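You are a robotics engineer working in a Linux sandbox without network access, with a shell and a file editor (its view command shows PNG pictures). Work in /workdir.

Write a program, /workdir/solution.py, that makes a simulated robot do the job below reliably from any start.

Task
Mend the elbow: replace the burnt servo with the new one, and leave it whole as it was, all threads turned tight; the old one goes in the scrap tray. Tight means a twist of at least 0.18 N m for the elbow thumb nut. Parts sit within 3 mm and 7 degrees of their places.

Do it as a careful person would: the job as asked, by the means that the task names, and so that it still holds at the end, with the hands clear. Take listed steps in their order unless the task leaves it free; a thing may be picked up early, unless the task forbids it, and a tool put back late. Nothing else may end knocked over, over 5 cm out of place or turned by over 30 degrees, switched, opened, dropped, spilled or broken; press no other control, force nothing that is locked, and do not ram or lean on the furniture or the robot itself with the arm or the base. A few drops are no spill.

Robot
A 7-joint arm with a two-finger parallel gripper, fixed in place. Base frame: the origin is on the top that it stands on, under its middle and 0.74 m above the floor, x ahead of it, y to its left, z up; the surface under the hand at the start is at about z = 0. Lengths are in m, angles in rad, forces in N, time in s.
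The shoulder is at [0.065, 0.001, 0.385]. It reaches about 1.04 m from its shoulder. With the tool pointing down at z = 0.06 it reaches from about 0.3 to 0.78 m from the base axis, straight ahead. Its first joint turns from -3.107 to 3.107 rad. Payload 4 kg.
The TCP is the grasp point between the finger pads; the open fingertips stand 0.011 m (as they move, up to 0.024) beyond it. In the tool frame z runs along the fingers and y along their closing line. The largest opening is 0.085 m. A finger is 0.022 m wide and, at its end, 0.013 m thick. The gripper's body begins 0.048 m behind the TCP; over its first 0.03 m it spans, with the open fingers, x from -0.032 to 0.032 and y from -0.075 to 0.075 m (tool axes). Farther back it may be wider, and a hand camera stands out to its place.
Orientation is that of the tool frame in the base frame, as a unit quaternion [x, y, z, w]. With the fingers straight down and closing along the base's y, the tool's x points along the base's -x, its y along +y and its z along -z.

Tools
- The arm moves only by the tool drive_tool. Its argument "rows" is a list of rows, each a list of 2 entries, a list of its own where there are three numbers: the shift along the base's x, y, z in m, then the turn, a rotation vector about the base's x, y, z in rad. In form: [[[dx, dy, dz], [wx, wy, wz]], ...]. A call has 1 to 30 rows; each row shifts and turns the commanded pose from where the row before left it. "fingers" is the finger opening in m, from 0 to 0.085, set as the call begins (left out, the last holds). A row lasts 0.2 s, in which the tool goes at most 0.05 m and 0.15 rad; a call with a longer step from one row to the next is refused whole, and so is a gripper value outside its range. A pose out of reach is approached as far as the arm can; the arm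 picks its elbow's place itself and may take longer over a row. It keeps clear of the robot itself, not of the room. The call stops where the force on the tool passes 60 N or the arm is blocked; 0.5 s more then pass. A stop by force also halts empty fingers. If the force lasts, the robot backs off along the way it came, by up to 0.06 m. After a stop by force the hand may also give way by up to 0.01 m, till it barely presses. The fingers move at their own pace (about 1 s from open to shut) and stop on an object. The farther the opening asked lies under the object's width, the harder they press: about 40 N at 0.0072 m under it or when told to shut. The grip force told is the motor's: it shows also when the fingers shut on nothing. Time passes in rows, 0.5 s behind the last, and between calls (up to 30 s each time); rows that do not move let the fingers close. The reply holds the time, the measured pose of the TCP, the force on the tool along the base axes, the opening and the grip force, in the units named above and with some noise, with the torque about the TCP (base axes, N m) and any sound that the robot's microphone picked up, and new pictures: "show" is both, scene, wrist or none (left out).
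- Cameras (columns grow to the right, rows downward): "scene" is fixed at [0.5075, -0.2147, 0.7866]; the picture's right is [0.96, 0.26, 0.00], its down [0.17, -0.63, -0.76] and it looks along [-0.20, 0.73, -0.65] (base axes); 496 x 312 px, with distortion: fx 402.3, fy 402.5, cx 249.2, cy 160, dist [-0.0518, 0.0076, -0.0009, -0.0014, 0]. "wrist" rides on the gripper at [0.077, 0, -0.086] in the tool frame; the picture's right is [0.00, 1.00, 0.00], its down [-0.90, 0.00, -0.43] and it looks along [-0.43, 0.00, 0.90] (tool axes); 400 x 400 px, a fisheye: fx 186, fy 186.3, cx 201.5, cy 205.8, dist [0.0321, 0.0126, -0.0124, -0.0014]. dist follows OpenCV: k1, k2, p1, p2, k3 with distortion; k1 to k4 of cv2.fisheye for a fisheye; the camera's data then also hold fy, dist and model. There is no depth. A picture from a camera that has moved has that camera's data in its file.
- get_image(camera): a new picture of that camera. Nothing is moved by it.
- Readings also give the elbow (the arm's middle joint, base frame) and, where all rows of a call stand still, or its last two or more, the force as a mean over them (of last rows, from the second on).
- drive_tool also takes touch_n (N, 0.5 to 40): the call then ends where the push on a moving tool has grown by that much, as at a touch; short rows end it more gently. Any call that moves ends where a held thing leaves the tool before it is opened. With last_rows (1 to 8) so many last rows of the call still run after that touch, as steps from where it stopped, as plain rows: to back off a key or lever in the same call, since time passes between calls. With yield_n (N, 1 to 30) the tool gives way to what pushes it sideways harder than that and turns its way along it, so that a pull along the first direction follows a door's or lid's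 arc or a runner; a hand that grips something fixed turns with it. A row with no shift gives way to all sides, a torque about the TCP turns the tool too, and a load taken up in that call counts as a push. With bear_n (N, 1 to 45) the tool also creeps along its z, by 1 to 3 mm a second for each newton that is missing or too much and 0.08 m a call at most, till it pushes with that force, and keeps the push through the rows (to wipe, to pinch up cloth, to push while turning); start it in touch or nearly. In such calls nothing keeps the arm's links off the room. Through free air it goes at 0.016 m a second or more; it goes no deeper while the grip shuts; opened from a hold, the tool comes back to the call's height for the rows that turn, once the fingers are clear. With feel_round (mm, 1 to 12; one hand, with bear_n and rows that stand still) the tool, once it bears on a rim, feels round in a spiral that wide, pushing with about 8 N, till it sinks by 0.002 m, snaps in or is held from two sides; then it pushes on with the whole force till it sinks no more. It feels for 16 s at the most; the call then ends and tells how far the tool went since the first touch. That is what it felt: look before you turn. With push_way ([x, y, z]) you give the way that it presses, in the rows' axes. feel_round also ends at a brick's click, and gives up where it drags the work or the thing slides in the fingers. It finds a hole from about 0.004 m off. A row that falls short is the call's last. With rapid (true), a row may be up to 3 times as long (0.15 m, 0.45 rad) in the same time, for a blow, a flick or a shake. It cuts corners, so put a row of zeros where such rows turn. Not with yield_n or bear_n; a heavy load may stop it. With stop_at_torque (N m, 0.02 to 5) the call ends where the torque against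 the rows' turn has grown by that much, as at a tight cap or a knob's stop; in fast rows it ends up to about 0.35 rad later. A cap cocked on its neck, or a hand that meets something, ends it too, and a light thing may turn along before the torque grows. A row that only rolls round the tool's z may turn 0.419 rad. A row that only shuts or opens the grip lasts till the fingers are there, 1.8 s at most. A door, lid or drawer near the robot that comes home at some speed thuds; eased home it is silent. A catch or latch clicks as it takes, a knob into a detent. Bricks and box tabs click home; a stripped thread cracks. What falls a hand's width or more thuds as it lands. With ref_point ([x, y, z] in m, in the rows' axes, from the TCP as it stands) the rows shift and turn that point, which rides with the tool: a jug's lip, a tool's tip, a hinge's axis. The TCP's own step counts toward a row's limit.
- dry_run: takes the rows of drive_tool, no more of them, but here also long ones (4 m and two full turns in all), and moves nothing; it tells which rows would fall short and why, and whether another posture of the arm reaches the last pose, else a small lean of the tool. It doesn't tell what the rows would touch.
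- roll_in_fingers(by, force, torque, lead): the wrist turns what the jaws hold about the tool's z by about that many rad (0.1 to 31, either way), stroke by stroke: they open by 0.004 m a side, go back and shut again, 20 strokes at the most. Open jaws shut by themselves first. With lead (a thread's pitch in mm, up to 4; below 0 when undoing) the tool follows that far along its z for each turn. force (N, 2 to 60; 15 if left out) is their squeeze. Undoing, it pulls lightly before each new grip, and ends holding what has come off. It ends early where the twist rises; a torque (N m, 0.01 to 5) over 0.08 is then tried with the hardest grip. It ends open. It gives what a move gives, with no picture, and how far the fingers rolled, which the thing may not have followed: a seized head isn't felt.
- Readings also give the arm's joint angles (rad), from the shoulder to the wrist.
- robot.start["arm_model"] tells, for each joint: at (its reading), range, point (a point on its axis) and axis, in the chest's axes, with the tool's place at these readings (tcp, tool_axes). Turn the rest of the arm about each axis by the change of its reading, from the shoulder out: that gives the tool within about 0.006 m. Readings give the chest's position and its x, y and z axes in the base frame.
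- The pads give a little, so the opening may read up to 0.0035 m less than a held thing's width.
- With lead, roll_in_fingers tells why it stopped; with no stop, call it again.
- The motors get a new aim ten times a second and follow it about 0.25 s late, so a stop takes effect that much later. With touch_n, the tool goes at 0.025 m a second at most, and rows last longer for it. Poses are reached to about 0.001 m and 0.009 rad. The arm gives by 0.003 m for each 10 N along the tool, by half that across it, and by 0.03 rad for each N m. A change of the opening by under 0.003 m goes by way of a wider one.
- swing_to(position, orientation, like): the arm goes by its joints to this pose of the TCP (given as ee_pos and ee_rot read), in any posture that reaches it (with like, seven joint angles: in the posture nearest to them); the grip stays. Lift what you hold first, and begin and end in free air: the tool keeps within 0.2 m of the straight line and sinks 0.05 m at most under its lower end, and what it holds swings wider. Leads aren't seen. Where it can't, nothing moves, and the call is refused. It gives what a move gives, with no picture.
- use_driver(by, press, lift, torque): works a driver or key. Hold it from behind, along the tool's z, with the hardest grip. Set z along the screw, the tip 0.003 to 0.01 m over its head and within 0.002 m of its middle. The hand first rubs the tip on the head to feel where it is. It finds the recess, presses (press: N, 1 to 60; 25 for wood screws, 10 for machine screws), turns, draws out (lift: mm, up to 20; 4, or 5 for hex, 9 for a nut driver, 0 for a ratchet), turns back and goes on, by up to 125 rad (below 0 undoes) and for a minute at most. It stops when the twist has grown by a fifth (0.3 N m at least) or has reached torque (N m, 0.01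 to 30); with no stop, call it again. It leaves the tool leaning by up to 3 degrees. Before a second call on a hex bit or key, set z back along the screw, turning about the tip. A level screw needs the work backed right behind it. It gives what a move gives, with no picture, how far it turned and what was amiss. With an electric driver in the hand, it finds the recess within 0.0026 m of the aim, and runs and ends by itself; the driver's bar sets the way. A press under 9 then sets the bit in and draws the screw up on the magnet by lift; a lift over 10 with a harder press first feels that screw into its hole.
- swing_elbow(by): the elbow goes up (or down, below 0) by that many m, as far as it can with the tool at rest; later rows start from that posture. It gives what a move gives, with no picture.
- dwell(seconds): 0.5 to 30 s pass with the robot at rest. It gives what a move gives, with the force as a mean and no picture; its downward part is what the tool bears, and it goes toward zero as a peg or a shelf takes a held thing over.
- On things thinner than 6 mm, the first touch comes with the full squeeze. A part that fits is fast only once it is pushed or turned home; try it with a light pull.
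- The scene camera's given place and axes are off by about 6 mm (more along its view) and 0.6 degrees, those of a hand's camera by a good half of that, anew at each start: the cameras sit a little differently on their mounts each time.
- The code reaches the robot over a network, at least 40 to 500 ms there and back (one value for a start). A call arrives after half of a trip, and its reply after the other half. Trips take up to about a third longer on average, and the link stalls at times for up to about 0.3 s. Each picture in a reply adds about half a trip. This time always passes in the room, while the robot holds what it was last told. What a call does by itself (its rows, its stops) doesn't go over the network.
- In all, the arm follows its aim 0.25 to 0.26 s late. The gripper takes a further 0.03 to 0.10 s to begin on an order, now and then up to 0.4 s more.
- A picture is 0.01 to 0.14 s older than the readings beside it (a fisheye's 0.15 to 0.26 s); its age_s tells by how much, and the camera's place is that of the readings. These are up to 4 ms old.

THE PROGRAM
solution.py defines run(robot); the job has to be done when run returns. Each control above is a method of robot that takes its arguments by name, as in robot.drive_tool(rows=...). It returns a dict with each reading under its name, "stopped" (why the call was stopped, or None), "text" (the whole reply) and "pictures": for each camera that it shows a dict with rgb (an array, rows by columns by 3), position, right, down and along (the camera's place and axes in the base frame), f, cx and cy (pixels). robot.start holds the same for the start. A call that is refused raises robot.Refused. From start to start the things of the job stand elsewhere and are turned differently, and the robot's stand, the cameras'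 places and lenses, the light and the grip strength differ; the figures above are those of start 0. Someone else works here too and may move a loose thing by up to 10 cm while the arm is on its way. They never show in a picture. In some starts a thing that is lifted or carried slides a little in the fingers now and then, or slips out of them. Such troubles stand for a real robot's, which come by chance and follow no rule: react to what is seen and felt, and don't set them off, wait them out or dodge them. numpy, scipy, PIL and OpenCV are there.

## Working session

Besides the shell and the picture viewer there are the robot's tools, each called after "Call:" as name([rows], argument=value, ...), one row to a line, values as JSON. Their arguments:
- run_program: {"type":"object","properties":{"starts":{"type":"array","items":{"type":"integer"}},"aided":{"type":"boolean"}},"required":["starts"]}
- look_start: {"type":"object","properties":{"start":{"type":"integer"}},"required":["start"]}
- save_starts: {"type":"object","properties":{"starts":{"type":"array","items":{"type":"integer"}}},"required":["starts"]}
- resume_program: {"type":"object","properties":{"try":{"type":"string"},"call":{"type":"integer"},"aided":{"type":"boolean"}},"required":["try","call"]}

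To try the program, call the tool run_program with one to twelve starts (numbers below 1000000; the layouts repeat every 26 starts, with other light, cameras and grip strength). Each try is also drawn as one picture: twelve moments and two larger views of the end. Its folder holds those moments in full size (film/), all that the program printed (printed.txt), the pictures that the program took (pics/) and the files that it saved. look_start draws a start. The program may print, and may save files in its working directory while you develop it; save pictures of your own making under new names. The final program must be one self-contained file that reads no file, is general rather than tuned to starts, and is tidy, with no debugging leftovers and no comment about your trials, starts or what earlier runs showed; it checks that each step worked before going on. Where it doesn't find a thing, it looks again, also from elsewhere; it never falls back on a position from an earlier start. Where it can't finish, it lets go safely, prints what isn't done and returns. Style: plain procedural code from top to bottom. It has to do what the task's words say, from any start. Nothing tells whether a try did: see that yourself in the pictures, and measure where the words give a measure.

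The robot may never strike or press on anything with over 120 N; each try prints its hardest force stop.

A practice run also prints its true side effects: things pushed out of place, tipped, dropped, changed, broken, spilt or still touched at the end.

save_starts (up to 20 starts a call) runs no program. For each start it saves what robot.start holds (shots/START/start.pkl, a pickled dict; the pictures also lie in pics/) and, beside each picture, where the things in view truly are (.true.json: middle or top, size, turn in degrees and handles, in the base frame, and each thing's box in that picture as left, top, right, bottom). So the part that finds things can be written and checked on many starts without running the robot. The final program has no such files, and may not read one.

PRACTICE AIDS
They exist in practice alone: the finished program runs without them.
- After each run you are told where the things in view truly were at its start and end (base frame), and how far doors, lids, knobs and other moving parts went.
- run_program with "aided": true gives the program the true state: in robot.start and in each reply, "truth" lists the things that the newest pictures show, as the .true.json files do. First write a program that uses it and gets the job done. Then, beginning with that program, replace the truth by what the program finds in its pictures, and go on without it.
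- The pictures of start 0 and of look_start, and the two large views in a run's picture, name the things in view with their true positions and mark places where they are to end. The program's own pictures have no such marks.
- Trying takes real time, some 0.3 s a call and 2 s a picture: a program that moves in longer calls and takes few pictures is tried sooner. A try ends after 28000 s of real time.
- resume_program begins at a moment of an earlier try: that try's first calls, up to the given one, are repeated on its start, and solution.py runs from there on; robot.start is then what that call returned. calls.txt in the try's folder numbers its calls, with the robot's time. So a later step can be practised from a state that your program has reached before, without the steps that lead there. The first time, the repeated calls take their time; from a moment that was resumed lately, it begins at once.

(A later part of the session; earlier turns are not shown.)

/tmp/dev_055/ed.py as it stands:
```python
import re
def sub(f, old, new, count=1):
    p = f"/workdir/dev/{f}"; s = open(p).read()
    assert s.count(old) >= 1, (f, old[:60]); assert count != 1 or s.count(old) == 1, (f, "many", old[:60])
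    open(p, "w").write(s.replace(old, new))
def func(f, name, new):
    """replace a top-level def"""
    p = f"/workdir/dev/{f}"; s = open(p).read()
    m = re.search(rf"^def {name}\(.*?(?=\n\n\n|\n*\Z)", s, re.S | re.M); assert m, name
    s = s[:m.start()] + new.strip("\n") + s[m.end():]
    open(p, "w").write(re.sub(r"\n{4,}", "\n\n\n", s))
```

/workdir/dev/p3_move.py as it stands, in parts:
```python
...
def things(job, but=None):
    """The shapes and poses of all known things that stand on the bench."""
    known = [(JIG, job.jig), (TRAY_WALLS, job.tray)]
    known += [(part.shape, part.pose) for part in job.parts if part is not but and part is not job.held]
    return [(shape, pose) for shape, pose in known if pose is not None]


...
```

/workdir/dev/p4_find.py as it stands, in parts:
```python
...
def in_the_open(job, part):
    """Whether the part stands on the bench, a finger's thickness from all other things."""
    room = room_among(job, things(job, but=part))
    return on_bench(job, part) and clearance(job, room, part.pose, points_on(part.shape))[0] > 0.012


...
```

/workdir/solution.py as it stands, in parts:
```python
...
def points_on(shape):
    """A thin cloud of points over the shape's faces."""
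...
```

```bash
cd /workdir; cat > /tmp/e6.py <<'E'
exec(open('/workdir/dev/ed.py').read())
sub('p4_find.py', '''"""Whether the part stands on the bench, a finger's thickness from all other things."""''', '''"""Whether the part stands on the bench, and not hard against another thing."""''')
sub('p4_find.py', 'points_on(part.shape))[0] > 0.012', 'points_on(part.shape))[0] > 0.003')
E
python3 /tmp/e6.py; dev/build.sh; cp -r dev /tmp/dev_057; python3 -m pyflakes solution.py 2>&1 | head; awk 'length>120' solution.py | wc -l; python3 -c "import ast;ast.parse(open('solution.py').read())"; cat dev/p3_move.py; cat dev/build.sh
```

```text
1781 solution.py
python3.13: No module named pyflakes
0


# ---------------------------------------------------------------- the bench

CELL = 0.0025
MAP_CORNER, MAP_SIZE = np.array([-0.65, -0.45]), (520, 360)
MAP_POINTS = at_height(MAP_CORNER + CELL * grid(*map(np.arange, MAP_SIZE)), 0)
OFF_THE_WALL = MAP_POINTS[:, 1].reshape(MAP_SIZE) < 0.3


def cells_of(job, points):
    """The cells of the bench's map, which lies in the jig's frame, under some points, and the points' heights."""
    local = apply(inverse(job.jig), points)
    index = np.clip(np.round((local[..., :2] - MAP_CORNER) / CELL).astype(int), 0, np.array(MAP_SIZE) - 1)
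    return index[..., 0], index[..., 1], local[..., 2]


def footprint(job, points):
    rows, columns, _ = cells_of(job, points)
    hull = cv2.convexHull(np.c_[columns, rows].astype(np.int32))
    return cv2.fillConvexPoly(np.zeros(MAP_SIZE, np.uint8), hull, 1) > 0


def depth_inside(mask):
    return CELL * cv2.distanceTransform(mask.astype(np.uint8), cv2.DIST_L2, 5)


def things(job, but=None):
    """The shapes and poses of all known things that stand on the bench."""
    known = [(JIG, job.jig), (TRAY_WALLS, job.tray)]
    known += [(part.shape, part.pose) for part in job.parts if part is not but and part is not job.held]
    return [(shape, pose) for shape, pose in known if pose is not None]


def largest_patch(mask, thinnest):
    patches, _ = ndimage.label(ndimage.binary_opening(mask, iterations=thinnest))
    return patches == 1 + np.argmax(np.bincount(patches.ravel(), minlength=2)[1:])


def map_bench(job, views):
    """Map where the bench top is, and where something unknown stands on it."""
    wood, other = np.zeros(MAP_SIZE, bool), np.zeros(MAP_SIZE, bool)
    for view in views:
        open_view = np.ones_like(view.clear)
        for shape, pose in things(job):
            for piece in shape:
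                paint(open_view, view, apply(pose, rims_of(piece)), 0)
        pixels = project(view, apply(job.jig, MAP_POINTS)).reshape(*MAP_SIZE, 2)
        seen = sample(view.clear * cv2.erode(open_view, np.ones((7, 7))), pixels) > 0.99
        is_wood = sample(largest_patch(view.clear * view.colours["wood"] > 0.5, 2).astype(np.float32), pixels) > 0.5
        wood |= seen & is_wood
        other |= seen & ~is_wood
    wood = largest_patch(wood, 3)
    top = footprint(job, apply(job.jig, MAP_POINTS[wood.ravel()]))
    unknown = ndimage.binary_opening(top & other & ~wood, iterations=2)
    unknown = ndimage.binary_fill_holes(ndimage.binary_closing(unknown, iterations=8))
    job.margin = depth_inside(top & OFF_THE_WALL)
    job.unknown = np.where(unknown, np.minimum(0.1 + 0.025 * np.ceil(depth_inside(unknown) / 0.0125), 0.3), 0)


def height_map(job, known):
    heights = job.unknown.copy()
    for shape, pose in known:
        for piece in [piece for piece in shape if piece.z1 > piece.z0]:
            rims = apply(pose, rims_of(piece))
            under = footprint(job, rims)
            heights[under] = np.maximum(heights[under], round(cells_of(job, rims)[2].max(), 3))
    return heights


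def sinking(job, heights, poses, points):
    """For each pose, how far it has to rise till none of its points is under the heights of a map."""
    rows, columns, z = cells_of(job, apply_each(poses, points))
    return np.max(heights[rows, columns] - z, 1)


def room_among(job, known):
    """For each height that occurs, a map of the level distance to whatever stands higher; below 0 inside it."""
    heights = height_map(job, known)
    levels = np.unique(heights)
    gaps = [depth_inside(heights <= level) - depth_inside(heights > level) for level in levels]
    return levels, np.minimum(np.array(gaps) - CELL / 2, 0.1)


def clearance(job, room, poses, points):
    """For each pose, the least level gap between the points that ride on it and the room's things."""
    levels, gaps = room
    rows, columns, heights = cells_of(job, apply_each(np.reshape(poses, (-1, 4, 4)), points))
    return gaps[np.maximum(np.searchsorted(levels, heights, "right") - 1, 0), rows, columns].min(1)


# ---------------------------------------------------------------- moving

FIRST_AXIS = np.array([0.06, 0.0, 0.0])
SHOULDER = np.array([0.065, 0.0, 0.385])
UPPER_ARM, LOWER_ARM, HAND_LENGTH = 0.421, 0.314, 0.31
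ARM_LENGTH = 0.728
MOST_TWIST = 2.8
MAST_BEARING = 1.6
TRUST_IN_READING = 0.4
PAD = 0.015
LOOKOUT = 0.35
STILL = [[0, 0, 0], [0, 0, 0]]


def pointing_down(x=0.0, y=0.0, z=0.0, yaw=0.0, pitch=0.0):
    return frame(x, y, z, yaw, turn=(0, PI + pitch, 0))


def bearing(pose):
    return np.arctan2(pose[..., 1, 3], pose[..., 0, 3] - FIRST_AXIS[0])


def radius(pose):
    return np.hypot(pose[..., 1, 3], pose[..., 0, 3] - FIRST_AXIS[0])


def heading(tool):
    """The yaw that the tool has once its lean is taken out."""
    return np.arctan2(-tool[..., 0, 1] - tool[..., 1, 0], tool[..., 1, 1] - tool[..., 0, 0])


def plumb(tool):
    return pointing_down(*tool[:3, 3], heading(tool))


def twist(tool):
    """About what the last joint reads at this pose; at 0 the hand's camera is on the far side."""
    return wrap(heading(tool) - bearing(tool) + PI)


def hand_over(pose, z, turned=0.0, farthest=0.68):
    """A pose of the hand at a height over a thing, or as near to that as the arm comes with ease."""
    way, out = bearing(pose), np.clip(radius(pose), 0.33, farthest)
    return pointing_down(FIRST_AXIS[0] + out * np.cos(way), out * np.sin(way), z, way - PI + turned)


def within_reach(tool, pivot=(0, 0, PAD)):
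    """The pose, leant outward about the pivot as far as the arm's length demands."""
    about = frame(*apply(tool, pivot), yaw=bearing(tool))
    for lean in np.arange(0, 0.8, 0.004):
        leant = about @ frame(turn=(0, -lean, 0)) @ inverse(about) @ tool
        if np.linalg.norm(apply(leant, [0, 0, -HAND_LENGTH]) - SHOULDER) < ARM_LENGTH:
            break
    return leant


def leans(tools):
    return tools[..., 2, 2] > -0.94


def at_ease(job, tools):
    """Which poses the arm takes with its elbow on top, its wrist over known ground, and no joint near an end."""
    wrists = tools @ frame(z=-HAND_LENGTH)
    length = np.linalg.norm(wrists[:, :3, 3] - SHOULDER, axis=1, keepdims=True)
    line = (wrists[:, :3, 3] - SHOULDER) / length
    side = np.cross(UP, line) / np.linalg.norm(line[:, :2], axis=1, keepdims=True)
    dip = np.arccos(np.clip((LOWER_ARM ** 2 + length ** 2 - UPPER_ARM ** 2) / (2 * LOWER_ARM * length), -1, 1))
    lower_arm = np.cos(dip) * line + np.sin(dip) * np.cross(side, line)
    x, y, z = np.einsum("ni,nij->jn", lower_arm, tools[:, :3, :3])
    bent = (np.sum(np.cross(lower_arm, tools[:, :3, 2]) * side, 1) > 0.15) & (abs(np.arctan2(y, x)) < 2.6)
    in_line = abs(np.sum(tools[:, :3, 2] * side, 1)) < 0.06
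    known = (job.margin[cells_of(job, wrists[:, :3, 3])[:2]] > 0.06) | (radius(wrists) < radius(tools) + 0.03)
    in_reach = (radius(wrists) > 0.26) & (length[:, 0] < ARM_LENGTH - 0.02) & (z > -0.3) & (abs(twist(tools)) < 2.6)
    return (bent | in_line) & known & in_reach


def path(start, goal, joint, step):
    """Poses from start to goal, round the robot's base and turning the way that the last joint allows."""
    swing = wrap(bearing(goal) - bearing(start))
    spin = twist(goal) - joint - wrap(twist(start) - joint)
    spin = wrap(spin) if abs(wrap(spin)) < 0.3 else spin
    lean0, lean1 = (turn_between(plumb(pose), pose) for pose in (start, goal))
    around = [swing * max(radius(start), radius(goal)), radius(goal) - radius(start), goal[2, 3] - start[2, 3]]
    length = np.linalg.norm(around) if abs(swing) > 1 else distance(start, goal)
    count = int(max(length / step, (abs(spin + swing) + np.linalg.norm(lean1 - lean0)) / 0.13)) + 1
    poses = []
    for share in np.linspace(0, 1, count + 1):
        pose = frame(turn=lean0 + share * (lean1 - lean0)) @ pointing_down(yaw=heading(start) + share * (spin + swing))
        pose[:3, 3] = start[:3, 3] + share * (goal[:3, 3] - start[:3, 3])
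        if abs(swing) > 1:
            way, out = bearing(start) + share * swing, radius(start) + share * (radius(goal) - radius(start))
            pose[:2, 3] = FIRST_AXIS[0] + out * np.cos(way), out * np.sin(way)
        poses.append(pose)
    return poses


def rows_along(poses):
    return [[(b[:3, 3] - a[:3, 3]).tolist(), turn_between(a, b).tolist()] for a, b in zip(poses, poses[1:])]


def last_joint(job):
    return job.reply["joint angles"][6]


def take_reply(job, reply):
    """Note a reply after which the arm's aim is wherever the tool stands."""
    job.reply, job.aim = reply, tool_pose(reply)


def drive(job, goal, step, **options):
    """Send the rows that lead to the goal, and tell why they were stopped, if they were."""
    rows = rows_along(path(job.aim, goal, last_joint(job), step))
    for first in range(0, len(rows), 30):
        take_reply(job, job.robot.drive_tool(rows=rows[first:first + 30], **options))
        if job.reply["stopped"]:
            return job.reply["stopped"]
    return ""


def move(job, goal, step=0.045, **options):
    """Drive the tool to the goal, dipping the elbow past the robot's mast; False if it is stopped or falls short."""
    goal = within_reach(goal, job.grip[:3, 3] if job.held else (0, 0, PAD))
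    stopped = drive(job, goal, step, **options)
    for _ in range(2):
        if "robot's body" in stopped:
            take_reply(job, job.robot.swing_elbow(by=-0.01))
            stopped = drive(job, goal, step, **options)
    if stopped or distance(job.aim, goal) > 0.008 or angle(job.aim, goal) > 0.05:
        return False
    job.aim = frame(*TRUST_IN_READING * (job.aim[:3, 3] - goal[:3, 3])) @ goal
    return True


def between_studs(job, goal):
    """The stops of the ways on which the held part leaves or reaches the middle of the jig lengthwise."""
    ends = [(at_level(end, 0), order) for end, order in ((job.aim, 1), (goal, -1))]
    for (end, order), x, y in product(ends, (-0.08, 0.07), (0, -0.1, 0.1)):
        stops = np.array([frame(*job.jig[:3, :3] @ shift) @ end for shift in ([x, 0, 0], [x, y, 0])])
        easy = (abs(radius(stops) - 0.51) < 0.19) & (bearing(stops) < MAST_BEARING) & (abs(twist(stops)) < MOST_TWIST)
        if distance(end, job.jig) < 0.03 and easy.all():
            yield stops[:2 if y else 1][::order]


def route(job, goal):
    """The corners of the lowest way to over the goal that passes over all things. The hand leans only on the spot."""
    points = points_on(hand_shape(job.reply["gripper_width"]) + WRIST)
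    if job.held:
        points = np.vstack([points, apply(job.grip, points_on(job.held.shape))])
    heights = cv2.dilate(height_map(job, things(job)), cv2.getStructuringElement(cv2.MORPH_ELLIPSE, (11, 11)))
    upright, routes = [plumb(pose) for pose in (job.aim, goal) if leans(pose)], []
    for stops in [upright, *(between_studs(job, goal) if job.held and not upright else [])]:
        corners, length = [], 0
        for start, end in zip([job.aim, *stops], [*stops, goal]):
            z = max(min(start[2, 3], LOOKOUT), end[2, 3])
            for _ in range(2):
                way = path(*[within_reach(at_level(pose, z)) for pose in (start, end)], last_joint(job), 0.015)
                z += max(sinking(job, heights, np.array(way), points).max() + 0.018, 0)
            corners += [at_level(pose, max(min(z, LOOKOUT), end[2, 3])) for pose in (start, end)]
            length += distance(*corners[-2:])
        routes.append((max(corner[2, 3] for corner in corners) + 0.15 * length + 0.002 * len(stops), corners))
    return min(routes, key=lambda option: option[0])[1]


def can_reach(job, tool):
    """Whether the arm can come over this pose and go down to it."""
    poses = [job.aim]
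    for corner in route(job, raised(tool, 0.06)):
        poses += path(poses[-1], within_reach(corner), last_joint(job), 1)[:0:-4][::-1]
    return "would fall short" not in job.robot.dry_run(rows=rows_along([*poses, tool]))["text"]


def set_fingers(job, opening):
    job.reply = job.robot.drive_tool(rows=[STILL], fingers=opening)


def holds(job):
    return job.reply["grip_force"] > 3 and abs(job.reply["gripper_width"] - job.width + 0.001) < 0.004


def at_level(pose, z):
    return raised(pose, z - pose[2, 3])


def rise(job, z):
    """Go straight up to a height, unless the tool is there already."""
    return job.aim[2, 3] > z - 0.001 or move(job, at_level(job.aim, z))


def lift_out(job):
    """Draw the held part gently off what it stands on. False if it is left behind."""
    lifted = move(job, raised(job.aim, job.held.lead + 0.004), step=0.003, touch_n=15)
    if holds(job) and not lifted:
        raise RuntimeError(f"the {job.held.name} doesn't come free")
    return lifted


def lift_elbow(job):
    """Bring the arm's elbow back on top; it drifts sideways while the hand turns."""
    plane = frame(*FIRST_AXIS, yaw=bearing(job.aim @ frame(z=-HAND_LENGTH)))
    if abs(apply(inverse(plane), job.reply["elbow"])[1]) > 0.1:
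        take_reply(job, job.robot.swing_elbow(by=0.3))


def ready_arm(job):
    """Raise the empty hand, and if the shoulder or the wrist is folded over, swing the arm into its usual posture."""
    if not rise(job, LOOKOUT + 0.01):
        raise RuntimeError("the hand can't rise")
    first, *_, sixth, _ = job.reply["joint angles"]
    if abs(wrap(first - bearing(job.aim))) > PI / 2 or sixth < 0:
        move(job, hand_over(job.aim, LOOKOUT + 0.07, np.clip(twist(job.aim), -1.5, 1.5), farthest=0.38))
        usual = [float(bearing(job.aim)), 0.2, 0, 1.6, 0, 1.35, float(twist(job.aim))]
        take_reply(job, job.robot.swing_to(position=job.reply["ee_pos"], orientation=job.reply["ee_rot"], like=usual))


def travel(job, goal):
    """Go up, across and down to the goal, feeling for anything in the way over the last stretch."""
    first, *corners = route(job, goal)
    if job.held and first[2, 3] > job.aim[2, 3] + 0.01 and not lift_out(job):
        return False
    if not rise(job, first[2, 3]):
        return False
    for corner in corners:
        arrived = move(job, corner)
        if not (arrived and job.held and corner is corners[-1]):
            lift_elbow(job)
        if not arrived:
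            return False
    over = corners[-1][2, 3] - goal[2, 3]
    if over > 0.055 and not move(job, raised(goal, 0.04)):
        return False
    return over < 0.001 or move(job, goal, step=0.02, touch_n=4)


def look(job):
    job.reply = job.robot.drive_tool(rows=[STILL], show="wrist")
    return view_of(job.reply, "wrist", job.mount, holding=job.held is not None)
#!/bin/bash
# build.sh [dev] [extra.py]
cd /workdir; cat dev/p[0-9]_*.py > solution.py
if [ "$1" = dev ]; then [ -n "$2" ] && cat $2 >> solution.py; cat dev/wrap.py >> solution.py; fi
python3 -c "import ast;ast.parse(open('solution.py').read())" && wc -l solution.py
```

Call:
run_program(starts=[328,329,330,331,332,333,334,335,336,337,338,339])

```text
start 328: the program ran to its end; ended at 1284 s after 320 calls; force stops 0; side effects: none; picture: runs/057_start328/film.png
truly, at the start (base frame, m): new servo middle [0.244, 0.388, 0.022], turned -54.0 degrees; forearm link middle [0.411, 0.346, 0.083], turned 45.0 degrees; bearing bridge middle [0.365, 0.3, 0.089], turned 45.0 degrees; elbow thumb nut middle [0.4, 0.264, 0.102], turned 45.0 degrees; elbow thumb nut middle [0.33, 0.335, 0.102], turned 45.0 degrees; burnt servo middle [0.357, 0.292, 0.044], turned 45.0 degrees; scrap top [0.538, 0.549, 0.004], turned 53.0 degrees
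truly, at the end (base frame, m): new servo middle [0.357, 0.292, 0.044], turned 45.0 degrees; forearm link middle [0.411, 0.346, 0.083], turned 45.0 degrees; bearing bridge middle [0.365, 0.3, 0.089], turned 45.0 degrees; elbow thumb nut middle [0.4, 0.264, 0.102], turned -31.0 degrees; elbow thumb nut middle [0.33, 0.335, 0.102], turned -26.0 degrees; burnt servo middle [0.535, 0.548, 0.026], turned 53.0 degrees; scrap top [0.538, 0.549, 0.004], turned 53.0 degrees; scrap tray middle [0.538, 0.549, 0.018], turned 53.0 degrees; output flange middle [0.725, 0.561, 0.029], turned 58.0 degrees; elbow leaflet middle [0.096, 0.533, 0.133], turned 53.0 degrees; orange filament spool middle [0.429, 0.887, 0.033], turned 62.0 degrees
Done: the new servo is in, both nuts are tight, and the burnt servo is in the tray.

start 329: the program ran to its end; ended at 1275 s after 306 calls; force stops 0; side effects: none; picture: runs/057_start329/film.png
truly, at the start (base frame, m): new servo middle [0.394, -0.147, 0.022], turned 91.0 degrees; forearm link middle [0.588, 0.169, 0.083], turned 45.0 degrees; bearing bridge middle [0.542, 0.123, 0.089], turned 45.0 degrees; elbow thumb nut middle [0.577, 0.088, 0.102], turned 45.0 degrees; elbow thumb nut middle [0.506, 0.158, 0.102], turned 45.0 degrees; burnt servo middle [0.534, 0.115, 0.044], turned 45.0 degrees; scrap top [0.716, 0.467, 0.004], turned 18.0 degrees; elbow leaflet middle [0.335, 0.277, 0.133], turned 34.0 degrees
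truly, at the end (base frame, m): new servo middle [0.534, 0.115, 0.044], turned 45.0 degrees; forearm link middle [0.588, 0.169, 0.083], turned 45.0 degrees; bearing bridge middle [0.542, 0.123, 0.089], turned 45.0 degrees; elbow thumb nut middle [0.577, 0.088, 0.102], turned 169.0 degrees; elbow thumb nut middle [0.506, 0.158, 0.102], turned 122.0 degrees; burnt servo middle [0.711, 0.465, 0.026], turned -162.0 degrees; scrap top [0.716, 0.467, 0.004], turned 18.0 degrees; scrap tray middle [0.716, 0.467, 0.018], turned 18.0 degrees; elbow leaflet middle [0.335, 0.277, 0.133], turned 34.0 degrees; output flange middle [0.902, 0.385, 0.029], turned 58.0 degrees; orange filament spool middle [0.605, 0.71, 0.033], turned 62.0 degrees
Done: the new servo is in, both nuts are tight, and the burnt servo is in the tray.

start 330: the program ran to its end; ended at 1559 s after 413 calls; force stops 0; side effects: none; picture: runs/057_start330/film.png
truly, at the start (base frame, m): new servo middle [0.595, 0.016, 0.022], turned -37.0 degrees; forearm link middle [0.715, -0.004, 0.083], turned 180.0 degrees; bearing bridge middle [0.78, -0.004, 0.089], turned 180.0 degrees; elbow thumb nut middle [0.78, 0.046, 0.102], turned 180.0 degrees; elbow thumb nut middle [0.78, -0.054, 0.102], turned 180.0 degrees; burnt servo middle [0.791, -0.004, 0.044], turned 180.0 degrees; scrap top [0.456, -0.081, 0.004], turned -158.0 degrees; scrap tray middle [0.456, -0.081, 0.018], turned -158.0 degrees; elbow leaflet middle [0.689, -0.339, 0.133], turned 168.0 degrees; orange filament spool middle [0.32, -0.374, 0.033], turned -163.0 degrees; output flange middle [0.34, 0.066, 0.029], turned -167.0 degrees
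truly, at the end (base frame, m): new servo middle [0.791, -0.004, 0.044], turned 180.0 degrees; servo horn middle [0.78, -0.004, 0.069], turned 180.0 degrees; forearm link middle [0.715, -0.004, 0.083], turned -180.0 degrees; bearing bridge middle [0.78, -0.004, 0.089], turned -180.0 degrees; elbow thumb nut middle [0.78, 0.046, 0.102], turned -75.0 degrees; elbow thumb nut middle [0.78, -0.054, 0.102], turned -13.0 degrees; burnt servo middle [0.461, -0.083, 0.026], turned -158.0 degrees; scrap top [0.456, -0.081, 0.004], turned -158.0 degrees; scrap tray middle [0.456, -0.081, 0.018], turned -158.0 degrees; output flange middle [0.34, 0.066, 0.029], turned -167.0 degrees; elbow leaflet middle [0.689, -0.339, 0.133], turned 168.0 degrees; orange filament spool middle [0.32, -0.374, 0.033], turned -163.0 degrees
Done: the new servo is in, both nuts are tight, and the burnt servo is in the tray.

start 331: the program ran to its end; ended at 1388 s after 365 calls; force stops 0; side effects: none; picture: runs/057_start331/film.png
truly, at the start (base frame, m): new servo middle [0.286, -0.197, 0.022], turned -115.0 degrees; forearm link middle [0.517, 0.169, 0.083], turned 45.0 degrees; bearing bridge middle [0.471, 0.123, 0.089], turned 45.0 degrees; elbow thumb nut middle [0.506, 0.088, 0.102], turned 45.0 degrees; elbow thumb nut middle [0.436, 0.158, 0.102], turned 45.0 degrees; burnt servo middle [0.463, 0.115, 0.044], turned 45.0 degrees; scrap top [0.63, 0.318, 0.004], turned 34.0 degrees; elbow leaflet middle [0.267, 0.438, 0.133], turned 50.0 degrees; scrap tray middle [0.63, 0.318, 0.018], turned 34.0 degrees
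truly, at the end (base frame, m): new servo middle [0.464, 0.115, 0.044], turned 45.0 degrees; forearm link middle [0.517, 0.17, 0.083], turned 45.0 degrees; bearing bridge middle [0.471, 0.124, 0.089], turned 45.0 degrees; elbow thumb nut middle [0.506, 0.088, 0.102], turned -174.0 degrees; elbow thumb nut middle [0.436, 0.158, 0.102], turned -44.0 degrees; burnt servo middle [0.628, 0.321, 0.026], turned 34.0 degrees; scrap top [0.63, 0.318, 0.004], turned 34.0 degrees; scrap tray middle [0.63, 0.318, 0.018], turned 34.0 degrees; output flange middle [0.832, 0.385, 0.029], turned 58.0 degrees; elbow leaflet middle [0.267, 0.438, 0.133], turned 50.0 degrees
Done: the new servo is in, both nuts are tight, and the burnt servo is in the tray.

start 332: the program ran to its end; ended at 1456 s after 406 calls; force stops 0; side effects: none; picture: runs/057_start332/film.png
truly, at the start (base frame, m): new servo middle [0.231, -0.217, 0.022], turned 99.0 degrees; forearm link middle [0.535, -0.146, 0.083], turned 0.0 degrees; bearing bridge middle [0.47, -0.146, 0.089], turned 0.0 degrees; elbow thumb nut middle [0.47, -0.196, 0.102], turned 0.0 degrees; elbow thumb nut middle [0.47, -0.096, 0.102], turned 0.0 degrees; burnt servo middle [0.459, -0.146, 0.044], turned 0.0 degrees; scrap top [0.855, -0.101, 0.004], turned 8.0 degrees; elbow leaflet middle [0.562, 0.157, 0.133], turned -15.0 degrees
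truly, at the end (base frame, m): new servo middle [0.459, -0.146, 0.044], turned 0.0 degrees; forearm link middle [0.535, -0.146, 0.083], turned 0.0 degrees; bearing bridge middle [0.47, -0.145, 0.089], turned 0.0 degrees; elbow thumb nut middle [0.47, -0.196, 0.102], turned -62.0 degrees; elbow thumb nut middle [0.47, -0.096, 0.102], turned 95.0 degrees; burnt servo middle [0.848, -0.1, 0.016], turned -83.0 degrees; scrap top [0.855, -0.101, 0.004], turned 8.0 degrees; scrap tray middle [0.855, -0.101, 0.018], turned 8.0 degrees; output flange middle [0.91, -0.216, 0.029], turned 13.0 degrees; elbow leaflet middle [0.562, 0.157, 0.133], turned -15.0 degrees; orange filament spool middle [0.93, 0.224, 0.033], turned 17.0 degrees
Done: the new servo is in, both nuts are tight, and the burnt servo is in the tray.

start 333: the program ran to its end; ended at 284 s after 102 calls; force stops 0; side effects: none; picture: runs/057_start333/film.png
truly, at the start (base frame, m): new servo middle [0.03, 0.319, 0.022], turned -142.0 degrees; servo horn middle [0.294, 0.371, 0.069], turned 45.0 degrees; forearm link middle [0.34, 0.416, 0.083], turned 45.0 degrees; bearing bridge middle [0.294, 0.371, 0.089], turned 45.0 degrees; elbow thumb nut middle [0.33, 0.335, 0.102], turned 45.0 degrees; elbow thumb nut middle [0.259, 0.406, 0.102], turned 45.0 degrees; burnt servo middle [0.286, 0.363, 0.044], turned 45.0 degrees; scrap top [0.46, 0.611, 0.004], turned 62.0 degrees; elbow leaflet middle [0.062, 0.564, 0.133], turned 52.0 degrees
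truly, at the end (base frame, m): new servo middle [0.03, 0.319, 0.022], turned -142.0 degrees; servo horn middle [0.294, 0.371, 0.069], turned 45.0 degrees; forearm link middle [0.34, 0.416, 0.083], turned 45.0 degrees; bearing bridge middle [0.294, 0.371, 0.089], turned 45.0 degrees; elbow thumb nut middle [0.33, 0.335, 0.102], turned 45.0 degrees; elbow thumb nut middle [0.259, 0.406, 0.102], turned 45.0 degrees; burnt servo middle [0.286, 0.363, 0.044], turned 45.0 degrees; scrap top [0.46, 0.611, 0.004], turned 62.0 degrees
Stopped, as the elbow is nowhere to be seen. Not done: put the burnt servo in the scrap tray; fit the new servo; fit the horn; fit the forearm; fit the bridge; fit the back nut; fit the front nut.

start 334: the program ran to its end; ended at 1254 s after 311 calls; force stops 0; side effects: none; picture: runs/057_start334/film.png
truly, at the start (base frame, m): new servo middle [0.279, -0.211, 0.022], turned -102.0 degrees; forearm link middle [0.535, -0.146, 0.083], turned 0.0 degrees; bearing bridge middle [0.47, -0.146, 0.089], turned 0.0 degrees; elbow thumb nut middle [0.47, -0.196, 0.102], turned 0.0 degrees; elbow thumb nut middle [0.47, -0.096, 0.102], turned 0.0 degrees; burnt servo middle [0.459, -0.146, 0.044], turned 0.0 degrees; scrap top [0.767, 0.003, 0.004], turned 1.0 degrees; elbow leaflet middle [0.361, 0.149, 0.133], turned 1.0 degrees
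truly, at the end (base frame, m): new servo middle [0.459, -0.146, 0.044], turned 0.0 degrees; forearm link middle [0.535, -0.146, 0.083], turned 0.0 degrees; bearing bridge middle [0.47, -0.146, 0.089], turned 0.0 degrees; elbow thumb nut middle [0.47, -0.196, 0.102], turned 23.0 degrees; elbow thumb nut middle [0.47, -0.096, 0.102], turned 124.0 degrees; burnt servo middle [0.765, 0.007, 0.026], turned 1.0 degrees; scrap top [0.767, 0.003, 0.004], turned 1.0 degrees; scrap tray middle [0.767, 0.003, 0.018], turned 1.0 degrees; output flange middle [0.91, -0.216, 0.029], turned 13.0 degrees; orange filament spool middle [0.93, 0.224, 0.033], turned 17.0 degrees; elbow leaflet middle [0.361, 0.149, 0.133], turned 1.0 degrees
Done: the new servo is in, both nuts are tight, and the burnt servo is in the tray.

start 335: the program ran to its end; ended at 1355 s after 341 calls; force stops 0; side effects: none; picture: runs/057_start335/film.png
truly, at the start (base frame, m): new servo middle [0.317, -0.023, 0.022], turned -18.0 degrees; forearm link middle [0.446, 0.24, 0.083], turned 45.0 degrees; bearing bridge middle [0.4, 0.194, 0.089], turned 45.0 degrees; elbow thumb nut middle [0.436, 0.158, 0.102], turned 45.0 degrees; elbow thumb nut middle [0.365, 0.229, 0.102], turned 45.0 degrees; burnt servo middle [0.392, 0.186, 0.044], turned 45.0 degrees; scrap top [0.531, 0.484, 0.004], turned 42.0 degrees; scrap tray middle [0.531, 0.484, 0.018], turned 42.0 degrees; elbow leaflet middle [0.223, 0.516, 0.133], turned 45.0 degrees
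truly, at the end (base frame, m): new servo middle [0.393, 0.186, 0.044], turned 45.0 degrees; forearm link middle [0.447, 0.24, 0.083], turned 45.0 degrees; bearing bridge middle [0.401, 0.194, 0.089], turned 45.0 degrees; elbow thumb nut middle [0.436, 0.158, 0.102], turned -7.0 degrees; elbow thumb nut middle [0.365, 0.229, 0.102], turned -139.0 degrees; burnt servo middle [0.528, 0.486, 0.026], turned -138.0 degrees; scrap top [0.531, 0.484, 0.004], turned 42.0 degrees; scrap tray middle [0.531, 0.484, 0.018], turned 42.0 degrees; output flange middle [0.761, 0.455, 0.029], turned 58.0 degrees; elbow leaflet middle [0.223, 0.516, 0.133], turned 45.0 degrees; orange filament spool middle [0.464, 0.781, 0.033], turned 62.0 degrees
Done: the new servo is in, both nuts are tight, and the burnt servo is in the tray.

start 336: the program ran to its end; ended at 1376 s after 333 calls; force stops 0; side effects: none; picture: runs/057_start336/film.png
truly, at the start (base frame, m): new servo middle [0.187, -0.194, 0.022], turned -16.0 degrees; servo horn middle [0.054, -0.47, 0.069], turned -90.0 degrees; forearm link middle [0.054, -0.535, 0.083], turned -90.0 degrees; bearing bridge middle [0.054, -0.47, 0.089], turned -90.0 degrees; elbow thumb nut middle [0.004, -0.47, 0.102], turned -90.0 degrees; elbow thumb nut middle [0.104, -0.47, 0.102], turned -90.0 degrees; burnt servo middle [0.054, -0.459, 0.044], turned -90.0 degrees; scrap top [0.134, -0.693, 0.004], turned -90.0 degrees; elbow leaflet middle [0.332, -0.56, 0.133], turned -82.0 degrees; scrap tray middle [0.134, -0.693, 0.018], turned -90.0 degrees
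truly, at the end (base frame, m): new servo middle [0.054, -0.459, 0.044], turned -90.0 degrees; servo horn middle [0.054, -0.471, 0.069], turned -90.0 degrees; forearm link middle [0.055, -0.535, 0.083], turned -90.0 degrees; bearing bridge middle [0.055, -0.47, 0.089], turned -90.0 degrees; elbow thumb nut middle [0.004, -0.47, 0.102], turned -166.0 degrees; elbow thumb nut middle [0.104, -0.47, 0.102], turned -171.0 degrees; burnt servo middle [0.132, -0.693, 0.026], turned 90.0 degrees; scrap top [0.134, -0.693, 0.004], turned -90.0 degrees; elbow leaflet middle [0.332, -0.56, 0.133], turned -82.0 degrees; scrap tray middle [0.134, -0.693, 0.018], turned -90.0 degrees
Done: the new servo is in, both nuts are tight, and the burnt servo is in the tray.

start 337: the program ran to its end; ended at 1371 s after 371 calls; force stops 0; side effects: none; picture: runs/057_start337/film.png
truly, at the start (base frame, m): new servo middle [0.117, 0.251, 0.022], turned -174.0 degrees; forearm link middle [0.34, 0.416, 0.083], turned 45.0 degrees; bearing bridge middle [0.294, 0.371, 0.089], turned 45.0 degrees; elbow thumb nut middle [0.33, 0.335, 0.102], turned 45.0 degrees; elbow thumb nut middle [0.259, 0.406, 0.102], turned 45.0 degrees; burnt servo middle [0.286, 0.363, 0.044], turned 45.0 degrees; scrap top [0.473, 0.593, 0.004], turned 66.0 degrees; elbow leaflet middle [0.089, 0.574, 0.133], turned 26.0 degrees; scrap tray middle [0.473, 0.593, 0.018], turned 66.0 degrees
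truly, at the end (base frame, m): new servo middle [0.287, 0.363, 0.044], turned 45.0 degrees; forearm link middle [0.34, 0.416, 0.083], turned 45.0 degrees; bearing bridge middle [0.294, 0.371, 0.089], turned 45.0 degrees; elbow thumb nut middle [0.33, 0.335, 0.102], turned 125.0 degrees; elbow thumb nut middle [0.259, 0.406, 0.102], turned 41.0 degrees; burnt servo middle [0.469, 0.594, 0.026], turned -114.0 degrees; scrap top [0.473, 0.593, 0.004], turned 66.0 degrees; scrap tray middle [0.473, 0.593, 0.018], turned 66.0 degrees; output flange middle [0.655, 0.632, 0.029], turned 58.0 degrees; elbow leaflet middle [0.089, 0.574, 0.133], turned 26.0 degrees
Done: the new servo is in, both nuts are tight, and the burnt servo is in the tray.

start 338: the program ran to its end; ended at 1330 s after 338 calls; force stops 0; side effects: none; picture: runs/057_start338/film.png
truly, at the start (base frame, m): new servo middle [0.124, 0.261, 0.022], turned -131.0 degrees; forearm link middle [0.34, 0.416, 0.083], turned 45.0 degrees; bearing bridge middle [0.294, 0.371, 0.089], turned 45.0 degrees; elbow thumb nut middle [0.33, 0.335, 0.102], turned 45.0 degrees; elbow thumb nut middle [0.259, 0.406, 0.102], turned 45.0 degrees; burnt servo middle [0.286, 0.363, 0.044], turned 45.0 degrees; scrap top [0.461, 0.684, 0.004], turned 80.0 degrees; elbow leaflet middle [0.045, 0.446, 0.133], turned 58.0 degrees
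truly, at the end (base frame, m): new servo middle [0.286, 0.363, 0.044], turned 45.0 degrees; forearm link middle [0.34, 0.416, 0.083], turned 45.0 degrees; bearing bridge middle [0.294, 0.37, 0.089], turned 45.0 degrees; elbow thumb nut middle [0.33, 0.335, 0.102], turned -30.0 degrees; elbow thumb nut middle [0.259, 0.406, 0.102], turned -58.0 degrees; burnt servo middle [0.455, 0.679, 0.026], turned -99.0 degrees; scrap top [0.461, 0.684, 0.004], turned 80.0 degrees; scrap tray middle [0.461, 0.684, 0.018], turned 80.0 degrees; output flange middle [0.655, 0.632, 0.029], turned 58.0 degrees; elbow leaflet middle [0.045, 0.446, 0.133], turned 58.0 degrees; orange filament spool middle [0.358, 0.957, 0.033], turned 62.0 degrees
Done: the new servo is in, both nuts are tight, and the burnt servo is in the tray.

start 339: the program ran to its end; ended at 1409 s after 330 calls; force stops 0; side effects: none; picture: runs/057_start339/film.png
truly, at the start (base frame, m): new servo middle [0.391, -0.04, 0.022], turned -160.0 degrees; forearm link middle [0.552, 0.204, 0.083], turned 45.0 degrees; bearing bridge middle [0.506, 0.158, 0.089], turned 45.0 degrees; elbow thumb nut middle [0.542, 0.123, 0.102], turned 45.0 degrees; elbow thumb nut middle [0.471, 0.194, 0.102], turned 45.0 degrees; burnt servo middle [0.499, 0.151, 0.044], turned 45.0 degrees; scrap top [0.688, 0.445, 0.004], turned 30.0 degrees; elbow leaflet middle [0.287, 0.388, 0.133], turned 55.0 degrees
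truly, at the end (base frame, m): new servo middle [0.499, 0.151, 0.044], turned 45.0 degrees; forearm link middle [0.553, 0.204, 0.083], turned 45.0 degrees; bearing bridge middle [0.506, 0.159, 0.089], turned 45.0 degrees; elbow thumb nut middle [0.542, 0.123, 0.102], turned 165.0 degrees; elbow thumb nut middle [0.471, 0.194, 0.102], turned -114.0 degrees; burnt servo middle [0.687, 0.445, 0.026], turned -149.0 degrees; scrap top [0.688, 0.445, 0.004], turned 30.0 degrees; scrap tray middle [0.688, 0.445, 0.018], turned 30.0 degrees; output flange middle [0.867, 0.42, 0.029], turned 58.0 degrees; elbow leaflet middle [0.287, 0.388, 0.133], turned 55.0 degrees; orange filament spool middle [0.57, 0.745, 0.033], turned 62.0 degrees
Done: the new servo is in, both nuts are tight, and the burnt servo is in the tray.
```

```bash
cd /workdir; ls runs/057_start333 runs/057_start333/pics | head -60; cat runs/057_start333/calls.txt | cut -c1-150 | head -40; cp -r runs/057_start333 /tmp/keep_333
```

```text
runs/057_start333:
calls.txt
film
film.png
pics
printed.txt
solution.py

runs/057_start333/pics:
000_scene.json
000_scene.png
000_wrist.json
000_wrist.png
003_scene.json
003_scene.png
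003_wrist.json
003_wrist.png
005_wrist.json
005_wrist.png
008_wrist.json
008_wrist.png
011_wrist.json
011_wrist.png
013_wrist.json
013_wrist.png
016_wrist.json
016_wrist.png
019_wrist.json
019_wrist.png
022_scene.json
022_scene.png
022_wrist.json
022_wrist.png
025_wrist.json
025_wrist.png
027_wrist.json
027_wrist.png
030_wrist.json
030_wrist.png
033_wrist.json
033_wrist.png
035_wrist.json
035_wrist.png
038_wrist.json
038_wrist.png
041_scene.json
041_scene.png
041_wrist.json
041_wrist.png
044_wrist.json
044_wrist.png
046_wrist.json
046_wrist.png
049_wrist.json
049_wrist.png
052_wrist.json
052_wrist.png
054_wrist.json
054_wrist.png
057_wrist.json
1 0.9 s drive_tool
2 2.3 s drive_tool
3 3.3 s drive_tool
4 8.3 s drive_tool
5 10.1 s drive_tool
6 13.8 s drive_tool
7 14.8 s drive_tool
8 18.4 s drive_tool
9 19.4 s drive_tool
10 23.6 s drive_tool
11 24.6 s drive_tool
12 28.3 s drive_tool
13 29.3 s drive_tool
14 33.0 s drive_tool
15 34.0 s drive_tool
16 39.7 s drive_tool
17 40.7 s drive_tool
18 46.4 s drive_tool
19 47.4 s drive_tool
20 51.0 s drive_tool
21 52.1 s drive_tool
22 55.7 s drive_tool
23 56.8 s drive_tool
24 60.7 s drive_tool
25 61.7 s drive_tool
26 65.3 s drive_tool
27 66.3 s drive_tool
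28 70.1 s drive_tool
29 71.1 s drive_tool
30 77.7 s drive_tool
31 78.7 s drive_tool
32 84.4 s drive_tool
33 85.4 s drive_tool
34 89.0 s drive_tool
35 90.1 s drive_tool
36 93.8 s drive_tool
37 94.8 s drive_tool
38 98.3 s drive_tool
39 99.4 s drive_tool
40 103.0 s drive_tool
```

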